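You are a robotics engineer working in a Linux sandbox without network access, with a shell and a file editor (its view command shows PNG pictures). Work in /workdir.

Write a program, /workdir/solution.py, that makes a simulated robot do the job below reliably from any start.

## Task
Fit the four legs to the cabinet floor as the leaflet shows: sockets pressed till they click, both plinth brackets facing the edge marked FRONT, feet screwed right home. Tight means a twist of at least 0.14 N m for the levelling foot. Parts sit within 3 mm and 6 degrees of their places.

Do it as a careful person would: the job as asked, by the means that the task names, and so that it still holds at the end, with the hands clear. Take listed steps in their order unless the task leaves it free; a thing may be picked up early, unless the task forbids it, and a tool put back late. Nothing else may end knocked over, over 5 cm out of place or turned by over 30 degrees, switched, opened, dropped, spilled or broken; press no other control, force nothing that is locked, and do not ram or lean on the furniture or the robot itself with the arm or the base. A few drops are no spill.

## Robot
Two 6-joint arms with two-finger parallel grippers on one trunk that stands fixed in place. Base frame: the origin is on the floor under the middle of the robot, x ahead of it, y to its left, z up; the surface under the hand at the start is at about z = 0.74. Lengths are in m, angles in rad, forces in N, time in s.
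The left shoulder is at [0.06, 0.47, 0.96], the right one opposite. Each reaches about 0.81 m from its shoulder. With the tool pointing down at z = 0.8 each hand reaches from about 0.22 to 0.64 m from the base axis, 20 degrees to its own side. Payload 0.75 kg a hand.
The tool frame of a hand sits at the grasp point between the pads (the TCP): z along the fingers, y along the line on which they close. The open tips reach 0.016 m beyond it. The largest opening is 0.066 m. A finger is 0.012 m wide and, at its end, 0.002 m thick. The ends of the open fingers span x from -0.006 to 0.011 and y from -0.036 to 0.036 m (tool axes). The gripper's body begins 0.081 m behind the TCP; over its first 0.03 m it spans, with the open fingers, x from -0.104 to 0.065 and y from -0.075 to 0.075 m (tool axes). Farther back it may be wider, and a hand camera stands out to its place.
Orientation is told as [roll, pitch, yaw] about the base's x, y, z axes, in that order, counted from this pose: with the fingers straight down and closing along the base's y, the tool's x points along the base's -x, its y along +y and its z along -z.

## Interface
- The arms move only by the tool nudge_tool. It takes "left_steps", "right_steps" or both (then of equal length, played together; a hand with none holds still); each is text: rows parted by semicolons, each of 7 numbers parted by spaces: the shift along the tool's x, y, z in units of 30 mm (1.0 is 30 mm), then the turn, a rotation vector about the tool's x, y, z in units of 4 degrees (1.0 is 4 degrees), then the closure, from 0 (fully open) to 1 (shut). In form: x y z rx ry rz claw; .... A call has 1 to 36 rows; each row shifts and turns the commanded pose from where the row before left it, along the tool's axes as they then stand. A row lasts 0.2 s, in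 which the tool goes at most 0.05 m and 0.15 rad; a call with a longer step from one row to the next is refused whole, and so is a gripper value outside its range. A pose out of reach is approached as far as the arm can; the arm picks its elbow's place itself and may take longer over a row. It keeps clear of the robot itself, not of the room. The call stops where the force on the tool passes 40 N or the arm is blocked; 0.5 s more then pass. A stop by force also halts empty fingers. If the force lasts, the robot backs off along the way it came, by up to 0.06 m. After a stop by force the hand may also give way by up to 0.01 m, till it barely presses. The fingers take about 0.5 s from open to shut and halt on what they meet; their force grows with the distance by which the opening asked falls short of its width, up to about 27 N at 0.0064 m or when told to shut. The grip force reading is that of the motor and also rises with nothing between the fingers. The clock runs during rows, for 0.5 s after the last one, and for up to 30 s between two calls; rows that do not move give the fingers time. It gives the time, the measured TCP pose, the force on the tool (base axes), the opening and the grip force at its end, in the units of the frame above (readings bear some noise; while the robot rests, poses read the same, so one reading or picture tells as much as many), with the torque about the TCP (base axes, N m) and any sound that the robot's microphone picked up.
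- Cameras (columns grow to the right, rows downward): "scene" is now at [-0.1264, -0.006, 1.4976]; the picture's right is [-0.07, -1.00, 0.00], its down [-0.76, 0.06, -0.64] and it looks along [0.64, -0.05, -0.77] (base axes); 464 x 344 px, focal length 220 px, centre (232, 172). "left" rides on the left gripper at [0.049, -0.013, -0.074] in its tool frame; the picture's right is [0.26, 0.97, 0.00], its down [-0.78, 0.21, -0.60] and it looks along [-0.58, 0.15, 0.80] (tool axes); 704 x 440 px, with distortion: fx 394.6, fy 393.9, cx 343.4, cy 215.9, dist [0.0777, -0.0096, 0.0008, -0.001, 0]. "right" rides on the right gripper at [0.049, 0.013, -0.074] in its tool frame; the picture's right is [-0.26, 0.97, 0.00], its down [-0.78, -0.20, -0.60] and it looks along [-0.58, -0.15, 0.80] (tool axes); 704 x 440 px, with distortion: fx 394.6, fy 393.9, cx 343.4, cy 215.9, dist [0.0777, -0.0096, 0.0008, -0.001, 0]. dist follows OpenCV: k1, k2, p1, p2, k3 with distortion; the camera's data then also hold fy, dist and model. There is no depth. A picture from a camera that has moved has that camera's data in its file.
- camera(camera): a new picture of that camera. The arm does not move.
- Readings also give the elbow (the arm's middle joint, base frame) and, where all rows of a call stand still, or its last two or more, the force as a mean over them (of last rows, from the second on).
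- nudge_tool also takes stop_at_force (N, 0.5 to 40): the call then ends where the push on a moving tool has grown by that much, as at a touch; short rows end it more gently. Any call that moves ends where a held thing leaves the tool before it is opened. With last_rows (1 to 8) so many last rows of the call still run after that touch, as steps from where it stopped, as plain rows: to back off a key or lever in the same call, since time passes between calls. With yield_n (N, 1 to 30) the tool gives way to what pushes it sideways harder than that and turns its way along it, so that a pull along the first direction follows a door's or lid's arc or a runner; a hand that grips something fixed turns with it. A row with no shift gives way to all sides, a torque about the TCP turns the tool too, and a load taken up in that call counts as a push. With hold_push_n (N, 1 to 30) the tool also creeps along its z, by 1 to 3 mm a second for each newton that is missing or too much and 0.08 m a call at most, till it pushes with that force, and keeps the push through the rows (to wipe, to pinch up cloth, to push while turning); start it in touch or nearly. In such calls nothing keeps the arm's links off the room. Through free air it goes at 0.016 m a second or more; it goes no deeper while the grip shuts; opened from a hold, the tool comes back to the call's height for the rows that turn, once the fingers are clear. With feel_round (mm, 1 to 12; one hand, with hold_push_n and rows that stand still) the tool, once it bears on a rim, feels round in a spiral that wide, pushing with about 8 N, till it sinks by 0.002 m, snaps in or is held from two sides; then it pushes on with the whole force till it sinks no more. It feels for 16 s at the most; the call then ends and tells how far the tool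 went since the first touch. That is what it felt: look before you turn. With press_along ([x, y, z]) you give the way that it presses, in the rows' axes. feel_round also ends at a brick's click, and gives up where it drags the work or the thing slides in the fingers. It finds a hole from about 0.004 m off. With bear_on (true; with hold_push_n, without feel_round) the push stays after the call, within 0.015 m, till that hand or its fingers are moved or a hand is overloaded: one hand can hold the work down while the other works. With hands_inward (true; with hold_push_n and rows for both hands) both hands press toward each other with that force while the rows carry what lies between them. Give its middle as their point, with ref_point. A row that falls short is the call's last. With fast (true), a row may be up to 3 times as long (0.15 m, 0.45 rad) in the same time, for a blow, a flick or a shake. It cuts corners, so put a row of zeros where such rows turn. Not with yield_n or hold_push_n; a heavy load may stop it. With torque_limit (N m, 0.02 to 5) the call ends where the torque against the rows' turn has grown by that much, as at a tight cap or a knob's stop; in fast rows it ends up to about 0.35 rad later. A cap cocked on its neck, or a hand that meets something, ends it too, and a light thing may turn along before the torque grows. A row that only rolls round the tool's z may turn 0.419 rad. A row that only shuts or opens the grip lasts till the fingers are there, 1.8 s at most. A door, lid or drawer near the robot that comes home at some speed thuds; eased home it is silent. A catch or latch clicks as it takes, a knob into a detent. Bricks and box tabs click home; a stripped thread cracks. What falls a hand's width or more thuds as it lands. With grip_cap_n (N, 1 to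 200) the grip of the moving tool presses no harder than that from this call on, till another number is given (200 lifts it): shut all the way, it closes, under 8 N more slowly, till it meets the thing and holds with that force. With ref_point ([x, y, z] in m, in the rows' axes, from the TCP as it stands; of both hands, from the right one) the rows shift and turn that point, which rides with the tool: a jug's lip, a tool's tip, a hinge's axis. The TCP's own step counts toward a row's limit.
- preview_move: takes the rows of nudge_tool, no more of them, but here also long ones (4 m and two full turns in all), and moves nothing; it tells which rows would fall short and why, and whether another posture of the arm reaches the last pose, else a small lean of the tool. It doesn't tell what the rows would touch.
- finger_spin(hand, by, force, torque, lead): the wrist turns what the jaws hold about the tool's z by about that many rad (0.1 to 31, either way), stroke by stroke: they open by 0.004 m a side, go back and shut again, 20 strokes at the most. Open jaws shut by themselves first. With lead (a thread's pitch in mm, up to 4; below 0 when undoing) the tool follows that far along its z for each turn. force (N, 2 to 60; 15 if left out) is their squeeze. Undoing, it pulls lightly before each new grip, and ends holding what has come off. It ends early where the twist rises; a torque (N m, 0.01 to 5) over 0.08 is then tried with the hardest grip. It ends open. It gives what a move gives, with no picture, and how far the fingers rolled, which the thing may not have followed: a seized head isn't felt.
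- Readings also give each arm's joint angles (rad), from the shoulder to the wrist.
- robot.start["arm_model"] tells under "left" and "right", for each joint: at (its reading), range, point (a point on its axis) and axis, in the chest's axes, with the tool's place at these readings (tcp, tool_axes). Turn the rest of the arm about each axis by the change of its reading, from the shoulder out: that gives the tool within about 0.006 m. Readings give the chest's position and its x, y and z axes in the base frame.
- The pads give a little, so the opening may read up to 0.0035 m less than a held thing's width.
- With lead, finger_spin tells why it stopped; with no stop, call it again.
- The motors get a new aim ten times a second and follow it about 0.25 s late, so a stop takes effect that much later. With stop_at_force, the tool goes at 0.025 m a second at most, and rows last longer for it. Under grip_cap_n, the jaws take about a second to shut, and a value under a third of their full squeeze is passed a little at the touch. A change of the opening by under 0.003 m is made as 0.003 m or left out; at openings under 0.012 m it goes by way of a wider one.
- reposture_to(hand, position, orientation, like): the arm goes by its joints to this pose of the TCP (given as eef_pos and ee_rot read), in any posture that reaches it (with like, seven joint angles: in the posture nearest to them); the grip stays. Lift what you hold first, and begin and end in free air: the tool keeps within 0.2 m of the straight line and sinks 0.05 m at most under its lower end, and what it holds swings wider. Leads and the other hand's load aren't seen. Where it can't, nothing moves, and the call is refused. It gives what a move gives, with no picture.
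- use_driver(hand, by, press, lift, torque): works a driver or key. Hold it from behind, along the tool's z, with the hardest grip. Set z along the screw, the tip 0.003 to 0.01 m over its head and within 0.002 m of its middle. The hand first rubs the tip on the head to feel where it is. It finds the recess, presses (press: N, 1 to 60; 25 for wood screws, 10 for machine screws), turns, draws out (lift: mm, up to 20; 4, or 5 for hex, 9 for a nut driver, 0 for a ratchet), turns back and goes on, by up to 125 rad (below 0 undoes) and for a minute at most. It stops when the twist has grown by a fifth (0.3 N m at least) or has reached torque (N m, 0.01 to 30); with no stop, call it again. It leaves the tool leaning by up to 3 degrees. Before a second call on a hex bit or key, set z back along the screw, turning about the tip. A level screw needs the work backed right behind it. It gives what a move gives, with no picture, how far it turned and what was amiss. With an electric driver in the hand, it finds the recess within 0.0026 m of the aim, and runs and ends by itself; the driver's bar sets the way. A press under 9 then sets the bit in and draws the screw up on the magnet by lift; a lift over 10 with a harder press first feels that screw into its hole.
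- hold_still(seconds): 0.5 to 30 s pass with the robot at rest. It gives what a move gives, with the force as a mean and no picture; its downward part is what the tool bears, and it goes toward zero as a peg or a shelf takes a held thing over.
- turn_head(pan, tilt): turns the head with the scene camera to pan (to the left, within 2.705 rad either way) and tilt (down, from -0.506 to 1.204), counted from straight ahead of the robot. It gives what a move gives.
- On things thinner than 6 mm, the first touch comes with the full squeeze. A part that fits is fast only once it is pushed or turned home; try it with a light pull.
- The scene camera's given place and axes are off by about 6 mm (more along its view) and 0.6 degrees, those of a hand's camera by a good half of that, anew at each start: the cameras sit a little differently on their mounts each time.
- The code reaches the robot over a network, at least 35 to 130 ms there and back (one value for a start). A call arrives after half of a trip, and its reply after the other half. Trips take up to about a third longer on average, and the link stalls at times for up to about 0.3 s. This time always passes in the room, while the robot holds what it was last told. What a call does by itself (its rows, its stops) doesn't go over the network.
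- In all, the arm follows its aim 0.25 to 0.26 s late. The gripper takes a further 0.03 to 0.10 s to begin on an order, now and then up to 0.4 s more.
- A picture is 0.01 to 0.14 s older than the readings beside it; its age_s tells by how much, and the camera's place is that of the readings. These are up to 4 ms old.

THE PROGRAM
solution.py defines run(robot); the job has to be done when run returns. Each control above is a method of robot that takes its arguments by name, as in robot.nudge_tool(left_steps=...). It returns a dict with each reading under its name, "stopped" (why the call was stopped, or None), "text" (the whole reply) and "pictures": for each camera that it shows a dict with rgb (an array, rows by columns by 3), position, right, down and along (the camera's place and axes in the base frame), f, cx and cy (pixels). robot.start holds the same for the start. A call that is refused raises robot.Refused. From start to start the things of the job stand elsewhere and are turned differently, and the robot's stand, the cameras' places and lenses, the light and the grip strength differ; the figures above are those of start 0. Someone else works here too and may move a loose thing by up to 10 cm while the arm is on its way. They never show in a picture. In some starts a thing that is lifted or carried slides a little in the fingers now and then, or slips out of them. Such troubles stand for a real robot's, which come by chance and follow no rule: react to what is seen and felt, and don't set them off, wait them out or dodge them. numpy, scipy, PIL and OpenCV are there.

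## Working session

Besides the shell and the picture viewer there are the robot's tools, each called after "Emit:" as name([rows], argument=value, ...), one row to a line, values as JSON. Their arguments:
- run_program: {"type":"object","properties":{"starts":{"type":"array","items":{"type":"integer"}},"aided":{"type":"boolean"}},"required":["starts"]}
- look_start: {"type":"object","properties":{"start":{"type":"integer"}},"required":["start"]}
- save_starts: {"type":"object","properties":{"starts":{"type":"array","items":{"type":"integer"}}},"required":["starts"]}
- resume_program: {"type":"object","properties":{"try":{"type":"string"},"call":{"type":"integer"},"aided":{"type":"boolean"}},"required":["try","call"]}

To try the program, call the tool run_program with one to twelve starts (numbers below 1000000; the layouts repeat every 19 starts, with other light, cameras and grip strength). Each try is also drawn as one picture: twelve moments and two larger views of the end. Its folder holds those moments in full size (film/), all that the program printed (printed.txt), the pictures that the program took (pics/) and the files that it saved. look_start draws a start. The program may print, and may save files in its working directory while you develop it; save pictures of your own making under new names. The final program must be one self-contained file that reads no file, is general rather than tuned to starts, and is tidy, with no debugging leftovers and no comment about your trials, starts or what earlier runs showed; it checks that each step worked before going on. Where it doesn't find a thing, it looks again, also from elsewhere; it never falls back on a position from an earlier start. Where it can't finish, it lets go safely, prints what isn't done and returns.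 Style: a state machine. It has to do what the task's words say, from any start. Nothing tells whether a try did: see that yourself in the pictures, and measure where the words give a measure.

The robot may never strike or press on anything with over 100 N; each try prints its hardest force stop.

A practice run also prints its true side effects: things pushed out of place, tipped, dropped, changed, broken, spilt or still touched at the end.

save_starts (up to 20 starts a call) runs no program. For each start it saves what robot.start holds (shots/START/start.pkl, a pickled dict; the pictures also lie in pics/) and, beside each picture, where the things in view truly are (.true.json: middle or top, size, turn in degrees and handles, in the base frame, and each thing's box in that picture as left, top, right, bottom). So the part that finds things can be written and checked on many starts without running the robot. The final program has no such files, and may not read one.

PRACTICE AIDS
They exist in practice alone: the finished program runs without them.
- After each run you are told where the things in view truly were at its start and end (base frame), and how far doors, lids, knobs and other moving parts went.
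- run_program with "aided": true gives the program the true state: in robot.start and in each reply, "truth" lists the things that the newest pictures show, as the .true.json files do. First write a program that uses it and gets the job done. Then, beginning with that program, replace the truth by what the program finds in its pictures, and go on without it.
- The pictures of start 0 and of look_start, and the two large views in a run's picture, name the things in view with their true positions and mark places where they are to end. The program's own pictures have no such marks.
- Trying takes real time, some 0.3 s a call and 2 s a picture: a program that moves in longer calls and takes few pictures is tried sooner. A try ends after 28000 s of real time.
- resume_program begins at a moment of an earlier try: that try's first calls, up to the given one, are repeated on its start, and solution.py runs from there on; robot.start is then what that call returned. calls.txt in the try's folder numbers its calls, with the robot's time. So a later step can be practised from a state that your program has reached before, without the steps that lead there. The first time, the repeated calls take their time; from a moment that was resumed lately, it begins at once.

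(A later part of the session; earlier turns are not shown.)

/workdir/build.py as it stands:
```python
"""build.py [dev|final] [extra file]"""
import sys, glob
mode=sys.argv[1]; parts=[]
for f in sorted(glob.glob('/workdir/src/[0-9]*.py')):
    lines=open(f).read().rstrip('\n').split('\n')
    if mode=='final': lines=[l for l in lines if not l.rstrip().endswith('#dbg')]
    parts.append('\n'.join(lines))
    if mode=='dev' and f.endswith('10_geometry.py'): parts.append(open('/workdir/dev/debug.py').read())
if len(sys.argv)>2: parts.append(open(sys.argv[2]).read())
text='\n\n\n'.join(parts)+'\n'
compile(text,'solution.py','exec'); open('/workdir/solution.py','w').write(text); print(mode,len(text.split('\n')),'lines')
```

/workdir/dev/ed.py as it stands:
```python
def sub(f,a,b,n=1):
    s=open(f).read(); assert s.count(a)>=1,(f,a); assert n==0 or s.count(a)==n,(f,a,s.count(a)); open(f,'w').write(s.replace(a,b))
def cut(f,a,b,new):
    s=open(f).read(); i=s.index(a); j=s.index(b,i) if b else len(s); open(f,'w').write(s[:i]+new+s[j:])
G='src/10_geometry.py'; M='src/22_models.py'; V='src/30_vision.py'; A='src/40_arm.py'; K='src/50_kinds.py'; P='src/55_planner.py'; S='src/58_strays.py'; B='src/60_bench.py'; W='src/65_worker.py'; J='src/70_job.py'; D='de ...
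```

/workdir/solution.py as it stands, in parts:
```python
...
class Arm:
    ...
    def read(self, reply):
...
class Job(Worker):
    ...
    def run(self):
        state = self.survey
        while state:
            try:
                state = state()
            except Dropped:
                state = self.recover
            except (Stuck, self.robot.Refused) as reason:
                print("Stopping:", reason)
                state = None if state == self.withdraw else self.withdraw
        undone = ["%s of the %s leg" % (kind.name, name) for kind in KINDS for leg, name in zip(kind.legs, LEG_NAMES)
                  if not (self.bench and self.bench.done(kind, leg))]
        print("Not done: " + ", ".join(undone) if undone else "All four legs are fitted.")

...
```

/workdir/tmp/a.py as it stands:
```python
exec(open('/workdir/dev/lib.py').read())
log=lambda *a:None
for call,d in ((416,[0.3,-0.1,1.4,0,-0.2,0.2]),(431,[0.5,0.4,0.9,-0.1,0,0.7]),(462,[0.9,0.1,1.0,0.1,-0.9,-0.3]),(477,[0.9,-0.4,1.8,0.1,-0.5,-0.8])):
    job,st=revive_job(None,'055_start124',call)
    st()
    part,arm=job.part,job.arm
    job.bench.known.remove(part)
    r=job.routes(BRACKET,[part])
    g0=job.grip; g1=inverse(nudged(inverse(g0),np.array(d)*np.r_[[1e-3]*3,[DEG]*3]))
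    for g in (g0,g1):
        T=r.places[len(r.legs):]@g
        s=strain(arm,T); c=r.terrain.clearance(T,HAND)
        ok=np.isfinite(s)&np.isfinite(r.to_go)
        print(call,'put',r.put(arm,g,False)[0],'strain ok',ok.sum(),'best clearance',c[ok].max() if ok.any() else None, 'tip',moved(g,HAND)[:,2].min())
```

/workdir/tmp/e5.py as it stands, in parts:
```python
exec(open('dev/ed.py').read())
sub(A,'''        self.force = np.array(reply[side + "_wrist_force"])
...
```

```bash
cd /workdir && cat src/45_survey.py src/58_strays.py src/60_bench.py | grep -v '#dbg'
```

```text
# ----------------------------------------------------------------------------
# Calibration of both arms on the cabinet floor, whose place is tracked with them
# ----------------------------------------------------------------------------

class Survey:
    """Least squares over the sightings of the floor. The unknowns are the errors of
    both arms, then the floor's x, y, z and yaw."""

    def __init__(self, arms, floor):
        self.arms = arms
        self.state = np.r_[np.zeros(2 * len(ERROR_SIGMA)), floor[:3, 3], yaw_of(floor)]
        self.covariance = np.diag(np.r_[ERROR_SIGMA, ERROR_SIGMA, 0, 0, 0.01, 0] ** 2)
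        self.loosen(15, 3)

    @property
    def floor(self):
        return upright(*self.state[-4:])

    def loosen(self, shift, turn, expected=None):
        """Allows for the floor having moved by about so many mm and degrees, from the expected pose if one is given."""
        if expected is not None:
            self.state[[-4, -3, -1]] = *expected[:2, 3], yaw_of(expected)
        self.covariance[[-4, -3, -1], [-4, -3, -1]] += np.square([shift / 1e3, shift / 1e3, turn * DEG])
        self.prior, self.stiffness, self.sightings = self.state.copy(), np.linalg.inv(self.covariance), []

    def slopes(self, arm, angles):
        """The floor's expected pose in the camera's frame, and its twist for each unknown."""
        tool, rates = arm.error_slopes(angles)
        floor, own = self.floor, self.arms.index(arm) * len(ERROR_SIGMA) + np.arange(len(ERROR_SIGMA))
        table = np.zeros((6, len(self.state)))
        table[:3, own] = -rates[:3] - np.cross(rates[3:].T, floor[:3, 3] - tool[:3, 3]).T
        table[3:, own] = -rates[3:]
        table[[0, 1, 2, 5], [-4, -3, -2, -1]] = 1
        return inverse(tool @ arm.mount) @ floor, np.kron(np.eye(2), floor[:3, :3].T) @ table

    def sight(self, arm, picture):
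        """Looks for the floor in the arm's newest picture and learns from it."""
        pose, table = self.slopes(arm, arm.angles)
        doubt = table @ self.covariance @ table.T
        unsure = np.trace(doubt[:3, :3]) > 1e-4
        fit = locate(picture, FLOOR, pose, 2 * doubt + doubt_of(spread(1, 1, 0.3, 0.3)), 8000 if unsure else 500)
        if fit.match < (0.6 if unsure else 0.75) or fit.support < 35:
            return False
        at_tool = transport(inverse(fit.pose) @ inverse(arm.mount))
        noise = at_tool @ np.diag(spread(0.5, 0.5, 0.12, 0.12) ** 2) @ at_tool.T
        weight = np.linalg.inv(np.linalg.inv(fit.information + np.eye(6)) + noise)
        self.sightings.append((arm, arm.angles, fit.pose, weight))
        for robust in (False, False, True):
            self.update(robust)
        picture.pose = arm.pose @ arm.mount
        return True

    def update(self, robust):
        normal, pull = self.stiffness.copy(), self.stiffness @ (self.prior - self.state)
        for arm, angles, seen, weight in self.sightings:
            pose, table = self.slopes(arm, angles)
            miss = gap(pose, seen)
            trust = 1 / (1 + miss @ weight @ miss / 15) if robust else 1.0
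            normal += trust * table.T @ weight @ table
            pull += trust * table.T @ weight @ miss
        self.covariance = np.linalg.inv(normal)
        self.state = self.state + self.covariance @ pull
        self.arms[0].errors, self.arms[1].errors = self.state[:-4].reshape(2, -1)
# ----------------------------------------------------------------------------
# Finding a part however it lies, in several pictures at once
# ----------------------------------------------------------------------------

class Clue:
    """What a picture shows of a kind's colour that its screens do not account for. worth tells for each
    pixel how well a point of such a part would go there: 1 on that, 0 where nothing can be told, else less."""

    def __init__(self, picture, kind, table, edge):
        self.picture, self.kind, self.table = picture, kind, table
        self.blind, tinted = picture.covered(table, edge), picture.shows(kind.shape.colour)
        self.mask = cv2.morphologyEx(np.float32(tinted & ~self.blind), cv2.MORPH_OPEN, np.ones((2, 2)))
        outside = cv2.distanceTransform(np.uint8(~(tinted | self.blind)), cv2.DIST_L2, 3)
        self.worth = cv2.dilate(self.mask, np.ones((3, 3))) - np.clip(outside - 1, 0, 9) / 3

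    def dense(self):
        """For each pixel, the share of its neighbourhood that is in the mask, against what a part should give."""
        return cv2.GaussianBlur(self.mask, (0, 0), 6) / (0.12 if self.kind is BRACKET else 0.35)

    def spots(self):
        """The middles of the patches that are large enough for a part, as points over the table."""
        dense = self.dense()
        y, x = np.nonzero((dense > 1) & (dense == cv2.dilate(dense, np.ones((21, 21)))))
        return self.picture.on_plane(2 * np.c_[x, y], self.table + 0.025) if len(x) else []

    def at(self, points):
        pixels = self.picture.project(points)
        x, y = np.moveaxis(np.clip(pixels / 2, 0, self.picture.size // 2 - 1).astype(int), -1, 0)
        return self.worth[y, x] * self.picture.inside(pixels)

    def rate(self, poses, ground):
        """How well the part would account for this picture at each of the poses; what is under the ground is hidden."""
        points = self.kind.edges[0] @ poses[:, :3, :3].swapaxes(1, 2) + poses[:, None, :3, 3]
        filling = np.mean(self.at(points) * (points[..., 2] > ground.under(points) - 0.003), 1)
        in_view = inverse(self.picture.pose) @ poses
        return filling + merits(self.picture, self.kind.shape.colour, *self.kind.edges, in_view, self.blind)


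def likeliest_poses(clues, spot, ground, count=10000, most=10):
    """Different poses near a spot at which a part accounts best for all the clues. They are
    climbed to from random ones: some at rest on the ground, some turned any way above it."""
    kind, random = clues[0].kind, np.random.default_rng(0)
    turns = Rotation.from_rotvec(np.outer(random.uniform(0, 2 * np.pi, 10 * count), UP)).as_matrix()
    rests = np.array(kind.rests)[random.integers(len(kind.rests), size=len(turns))]
    middles = spot + random.uniform(-0.05, 0.05, (len(turns), 3))
    turns, middles[:, 2] = turns @ rests[:, :3, :3], ground.under(middles) + rests[:, 2] @ (*kind.centre, 1)
    turns[::2] = Rotation.from_quat(random.normal(size=(len(turns) // 2, 4))).as_matrix()
    middles[::2, 2] += random.uniform(-0.01, 0.045, len(turns) // 2)
    promise = sum(clue.at(middles + random.normal(size=(4, *middles.shape)) * 0.007).mean(0) for clue in clues)
    seeds = np.argsort(-promise)[:count]
    poses = frames(middles[seeds], turns[seeds])

    def rate(poses):
        flat = poses.reshape(-1, 4, 4) @ frame(-kind.centre)
        return sum(clue.rate(flat, ground) for clue in clues).reshape(poses.shape[:-2])

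    rating = rate(poses)
    for size, keep in (1, 300), (1, 300), (0.7, 200), (0.5, 200), (0.3, 150), (0.2, 100), (0.1, 100):
        twists = random.normal(size=(keep, 16, 6)) * size * spread(4, 4, 12, 12) * (np.arange(16) > 0)[:, None]
        near = twisted(poses[np.argsort(-rating)[:keep], None], twists)
        rating = rate(near)
        poses, rating = near[np.arange(keep), rating.argmax(1)], rating.max(1)
    finds = []
    for pose in poses[np.argsort(-rating)] @ frame(-kind.centre):
        if not any(kind.alike(pose, other) for other in finds):
            finds.append(kind.normalised(pose))
    return finds[:most]
# ----------------------------------------------------------------------------
# What is known of the bench
# ----------------------------------------------------------------------------

TABLE_HEIGHT = 0.74


def find_in_scene(picture, shape, rest, spots, yaws, least):
    """The level pose at which a large shape best fits the head camera's picture, or None."""
    doubt = doubt_of(spread(10, 6, 1, 3))
    fits = [locate(picture, shape, inverse(picture.pose) @ pose, doubt, 300, 1)
            for pose in detect(picture, shape, rest, spots, yaws * DEG, 4, 0.05)]
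    best = max(fits, key=lambda fit: fit.support, default=None)
    return levelled(picture.pose @ best.pose, rest[2, 3]) if best and best.match > least else None


def find_floor(picture):
    top = TABLE_HEIGHT + FLOOR_THICK
    labels = picture.spots(cv2.dilate(np.uint8(picture.shows("blue")), np.ones((3, 3))) > 0, top, 0.012)
    return find_in_scene(picture, FLOOR, frame((-np.mean(LABEL_X), 0, top)), labels, np.arange(-90, 90, 5), 0.5)


def find_leaflet(picture):
    spots = np.mgrid[0.55:0.92:0.015, -0.3:0.3:0.015].reshape(2, -1).T
    return find_in_scene(picture, LEAFLET, frame((0, 0, TABLE_HEIGHT)), spots, np.arange(-24, 25, 4), 0.6)


def find_table_edge(picture, floor):
    """How far ahead the table begins: where the picture darkens most, all the way across, before the floor."""
    xs = np.arange(0.18, floor[0, 3] - FLOOR_HALF[0], 0.002)
    points = np.stack(np.meshgrid(xs, np.arange(-0.5, 0.5, 0.01), TABLE_HEIGHT), -1)[:, :, 0]
    shades = cv2.remap(picture.channel("black")[0], np.float32(picture.project(points)), None, cv2.INTER_LINEAR)
    return xs[2 + np.median(shades[:, 4:] - shades[:, :-4], 0).argmax()]


def distance_to_go(floor, goal):
    """About how far the floor's corners are from where they would be at the goal."""
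    return apart(floor, goal) + 0.2 * abs(wrap(yaw_of(goal) - yaw_of(floor)))


class Bench:
    """The floor, the parts that are not in a hand, the rack's pockets and the leaflet."""

    def __init__(self, survey, leaflet, edge):
        self.survey, self.edge = survey, edge
        self.fixtures = [] if leaflet is None else [(LEAFLET, leaflet)]
        self.known, self.pockets = [], []

    @property
    def floor(self):
        return self.survey.floor

    @property
    def table(self):
        return self.floor[2, 3] - FLOOR_THICK

    @property
    def parts(self):
        return [self.placed(part) for part in self.known]

    def placed(self, part):
        """The part, with its pose brought up to date if it rides on the floor."""
        if part.leg:
            part.pose = self.floor @ raised(part.place, part.proud)
        return part

    def fit_in(self, part, leg, yaw=0.0):
        """Notes that a part has been put into its seat; a foot has its thread still to go."""
        part.leg, part.racked, part.leaning, part.proud = leg, False, False, part.kind.thread
        part.place = on_leg(leg, part.kind.seat - part.proud, yaw)
        self.known.append(self.placed(part))

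    def loose(self, kind=None):
        return [part for part in self.parts if not part.leg and kind in (None, part.kind)]

    def fitted(self, kind, leg):
        return next((part for part in self.parts if part.kind is kind and part.leg == leg), None)

    def open_legs(self, kind):
        return [leg for leg in kind.legs if not self.fitted(kind, leg)]

    def done(self, kind, leg):
        return any(part.kind is kind and part.leg == leg and part.fast for part in self.known)

    def missing(self):
        return [kind for kind in KINDS if sum(part.kind is kind for part in self.known) < len(kind.legs)]

    def forget_rack(self):
        self.known, self.pockets = [part for part in self.known if not part.racked], []

    def note_rack(self):
        """Takes the pockets from the parts in them. The tubes' square ends are hidden, but turned like the rows."""
        parts = [part for part in self.parts if part.racked]
        if len(parts) >= len(self.pockets):
            ways = [complex(*(a.pose - b.pose)[:2, 3]) for a in parts for b in parts if a is not b and a.kind is b.kind]
            yaw = np.angle(sum(way ** 4 / abs(way) ** 2 for way in ways)) / 4
            self.pockets = [upright(*part.pose[:2, 3], self.table, yaw) for part in parts]
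        for part in parts:
            part.pose = upright(*part.pose[:3, 3], yaw_of(self.pockets[0]))

    def terrain(self, margin=0.006, parts=None, floor=True):
        """The heights of all that is known, or of the fixed things and the given parts."""
        things = [(part.kind.shape, part.pose) for part in (self.parts if parts is None else parts)]
        things += [(POCKET, pocket) for pocket in self.pockets] + self.fixtures + [(FLOOR, self.floor)] * floor
        return Terrain(self.table, things, margin)

    def terrain_round(self, part, margin=0.006):
        return self.terrain(margin, [other for other in self.parts if other is not part])

    def crowding(self, part, tools, widths):
        """What it costs to take a part with the tool at these poses, where the part has these widths:
        nothing if the wide open hand has room to spare, more if only a snug one has, or barely."""
        roomy, tight = self.terrain_round(part), self.terrain_round(part, 0.003)
        hands = np.array([hand_points(snug(width)) for width in widths])
        room = roomy.clearance(tools, HAND), roomy.clearance(tools, hands), tight.clearance(tools, hands)
        return np.select(np.greater(room, 0), (0, 3, 8), np.inf)

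    def on_floor(self, pose):
        return np.all(np.abs((inverse(self.floor) @ pose)[:2, 3]) < FLOOR_HALF)

    def work_place(self, arms, legs, origin):
        """The place nearest to its origin at which the floor has these legs in easy reach and over
        the table, and to which it can slide without meeting anything."""
        floor, terrain = self.floor, self.terrain(0.008, self.loose(), floor=False)
        rim = np.vstack(FLOOR.points[:4])[::2] + (0.002 - FLOOR_THICK) * UP
        options = np.mgrid[-0.2:0.001:0.01, -0.1:0.101:0.01, -20:21:4].reshape(3, -1).T
        places = np.array([shifted(origin, (x, y, 0)) @ upright(yaw=yaw * DEG) for x, y, yaw in options])
        tools = np.array([places @ on_leg(leg, FOOT.seat + 0.02) @ tool_at((0, 0, 0)) for leg in legs])
        stretch = np.min([np.linalg.norm(arm.wrist(tools), axis=-1) / arm.span for arm in arms], 0).max(0)
        overhang = self.edge - np.min([(places @ on_leg(leg, 0))[:, 0, 3] for leg in FRONT_LEGS], 0)
        blocked = sum(terrain.clearance(floor + share * (places - floor), rim) < 0 for share in np.linspace(0.2, 1, 5))
        way = np.hypot(*options.T[:2]) + 0.1 * np.abs(options[:, 2] * DEG)
        best = np.argmin(100 * np.maximum(stretch - 0.935, 0) + 60 * np.maximum(overhang, 0) + 3 * blocked + 10 * way)
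        return places[best]

    # Measuring in the hands' pictures

    def screened(self, picture, target=None):
        """The picture with screens for what may hide the target, or else the floor."""
        middle, radius, margin = (target.middle, 0.12, 0.0) if target else (self.floor[:3, 3], 0.35, 0.002)
        things = [(part.kind.bulk, part.pose) for part in self.parts
                  if part is not target and np.linalg.norm(part.middle - middle) < radius]
        if target and target.racked:
            things.append((POCKET, levelled(target.pose, self.table)))
        return picture.behind(things, margin)

    def clue(self, picture, kind):
        things = [(part.kind.bulk, part.pose) for part in self.parts] + self.fixtures
        return Clue(picture.behind(things, 0.002), kind, self.table, self.edge + 0.005)

    def sight_floor(self, arm, picture):
        found = self.survey.sight(arm, self.screened(picture))
        picture.pose = arm.pose @ arm.mount
        return found

    def balance(self, arm, picture):
        """Learns how the arm's camera shows the floor's white."""
        points = np.mgrid[-0.08:0.13:0.01, -0.1:0.1:0.01, 0:1].reshape(3, -1).T
        arm.lens.white = np.percentile(picture.colours_at(moved(self.floor, points)), 60, 0)

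    def blur(self, picture, point):
        """How poorly a picture would tell where a point of the floor lies, in mm."""
        pose = inverse(picture.pose) @ self.floor
        outline = Outline(self.screened(picture), FLOOR, pose)
        slopes = pose_slopes(picture, pose, outline.points, outline.normals)[1] @ transport(frame(point))[:, [0, 1, 5]]
        doubt = np.linalg.inv(slopes.T @ slopes / 36 ** 2 + 1e3 * np.eye(3))
        return 1e3 * np.sqrt(np.diag(doubt) @ (1, 1, 0.05 ** 2)) + max(70 - len(slopes), 0) / 2

    def examine(self, picture, part, sigma, count=1500):
        """Fits a part near where it is expected; sigma is the spread of its pose. Gives the fit and its pose."""
        if part.kind.round and abs(part.pose[2, 2]) > np.cos(ERECT):
            sigma = np.r_[sigma[:5], 0.1 * DEG]
        level = transport(frame(part.kind.centre, part.pose[:3, :3].T))
        doubt = level @ doubt_of(sigma) @ level.T
        if part.kind is TUBE and not part.erect:
            doubt[5, 5] += (20 * DEG) ** 2
        expected = inverse(picture.pose) @ part.pose
        fit = locate(self.screened(picture, part), part.kind.shape, expected, doubt, count, 1 + (count > 500))
        return fit, picture.pose @ fit.pose

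    def measure(self, picture, part, shift, count):
        """Corrects the pose of a loose part by up to about so many mm; a leaning one also in height and lean."""
        fit, seen = self.examine(picture, part, spread(shift, *((2, 3) if part.leaning else (0.7, 0.4)), 6), count)
        if part.kind.round:
            seen = seen @ upright(yaw=-gap(part.pose, seen)[5])
        return fit, seen if part.leaning else slid(part.pose, seen)

    def confirm(self, picture, part):
        """Looks for a loose part where it is expected, and corrects its place."""
        fit, pose = self.measure(picture, part, 4 if part.leaning else 8, 1500)
        if fit.match < 0.5 or fit.support < 50:
            return False
        part.pose = pose
        return True

    def tenon_turn(self, picture, tube):
        """By how much a standing tube's square end is turned from what is believed; None if that does not show."""
        picture, pose = self.screened(picture, tube), inverse(picture.pose) @ tube.pose
        doubt = doubt_of(spread(0.4, 0.4, 0.1, 0.5))
        fits = [refine(picture, TENON, pose @ upright(yaw=yaw * DEG), doubt, reaches=(3, 2))
                for yaw in range(-45, 45, 3)]
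        best = max(fits, key=lambda fit: fit.match * fit.support)
        return gap(pose, best.pose)[5] if best.match > 0.65 and best.support > 15 else None

    def candidates(self, picture, kind):
        """Parts of a kind that may be in the picture as they are laid out."""
        rest = raised(frame((0, 0, kind.racked)) if kind.racked else kind.rests[0], self.table)
        dense = Clue(picture, kind, self.table, self.edge).dense()
        spots = picture.spots(dense > 1, moved(rest, kind.centre)[2], 0.004, 0.55)
        yaws = [0.0] if kind.round else np.arange(0, 360 / kind.symmetry, 10) * DEG
        poses = detect(picture, kind.shape, rest, spots, yaws, len(kind.legs) + 2)
        return [Part(kind, pose, racked=bool(kind.racked)) for pose in poses if not self.on_floor(pose)]

    def take_stock(self, picture):
        """Adds the parts that the picture shows, where no better seen one is known."""
        for kind in self.missing():
            settled = [part for part in self.parts if part.leg or part.merit > 0.8]
            for part in self.candidates(picture, kind):
                rivals = [other for other in self.parts if np.linalg.norm((other.middle - part.middle)[:2]) < 0.032]
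                if any(other in settled for other in rivals):
                    continue
                known, self.known = self.known, [other for other in self.known if other not in rivals]
                fit, part.pose = self.measure(picture, part, 3, 150)
                part.merit = fit.match * min(fit.support / 100, 1)
                found = fit.match > 0.68 and part.merit > max([0.55] + [other.merit for other in rivals])
                self.known = self.known + [part] if found else known
        self.note_rack()

    def find_stray(self, pictures, kind, spot):
        """Adds the part of a kind that lies near a spot, if all the pictures agree on one."""
        clues, ground, finds = [self.clue(picture, kind) for picture in pictures], self.terrain(0, []), []
        for pose in likeliest_poses(clues, spot, ground):
            part, matches = Part(kind, pose, leaning=True), []
            for picture in pictures * 2:
                fit, part.pose = self.examine(picture, part, spread(2, 2, 4, 4), 100)
                matches.append(fit.match * min(fit.support / 60, 1))
            filling = np.mean([clue.at(moved(part.pose, kind.edges[0])) for clue in clues])
            part.merit = np.mean(matches[-len(pictures):]) + 0.5 * filling
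            finds.append(part)
        part = max(finds, key=lambda part: part.merit)
        if part.merit > 0.75:
            self.adopt(part, ground)

    def adopt(self, part, ground):
        """Notes a stray part: as put in if it has dropped into an open seat, else as resting or as it was seen."""
        kind, pose = part.kind, part.kind.normalised(part.pose)
        for leg in self.open_legs(kind):
            off = gap(self.floor @ on_leg(leg, kind.seat - kind.thread), pose)
            if np.hypot(*off[:2]) < 0.003 and off[2] < kind.mouth - 0.5 * kind.lead and kind is not BRACKET:
                return self.fit_in(part, leg, off[5] - wrap(off[5], 2 * np.pi / kind.symmetry))
        for rest in kind.rests:
            resting = slid(raised(rest, ground.under(part.middle)), pose)
            if pose[2, :3] @ rest[2, :3] > np.cos(6 * DEG) and apart(pose, resting) < 0.004:
                pose, part.leaning = resting, False
        part.pose = pose
        self.known.append(part)
```

```bash
cd /workdir && python3 - <<'EOF'
exec(open('dev/ed.py').read())
sub(J,'except (Stuck, self.robot.Refused) as reason:','except (Stuck, self.robot.Refused, np.linalg.LinAlgError) as reason:')
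EOF
python3 tmp/a.py && python3 build.py final && cp solution.py tmp/solution_final_056.py && rm -rf tmp/src_056 && cp -r src tmp/src_056 && awk 'length>120' solution.py | wc -l
```

```text
416 put 8.92137448474595 strain ok 176 best clearance 0.001579012499834831 tip 0.0015789942416531491
416 put 8.889476508573807 strain ok 176 best clearance 0.0002650520845678406 tip 0.00026503382638610323
431 put 10.212796289435868 strain ok 145 best clearance 0.0015889560417198245 tip 0.001588937783538056
431 put 10.207515130494325 strain ok 145 best clearance 0.0006274900735573352 tip 0.0006274718153756534
462 put 11.654951502327535 strain ok 106 best clearance 0.001739196844915858 tip 0.0017391785867341449
462 put 11.444209026245808 strain ok 116 best clearance 0.0005627740416359606 tip 0.0005627557834542544
477 put 10.212796289435868 strain ok 145 best clearance 0.0015889560417198245 tip 0.001588937783538056
477 put 10.130683154283595 strain ok 147 best clearance -6.386115446344043e-06 tip -6.404373628098731e-06
final 2242 lines
0
```

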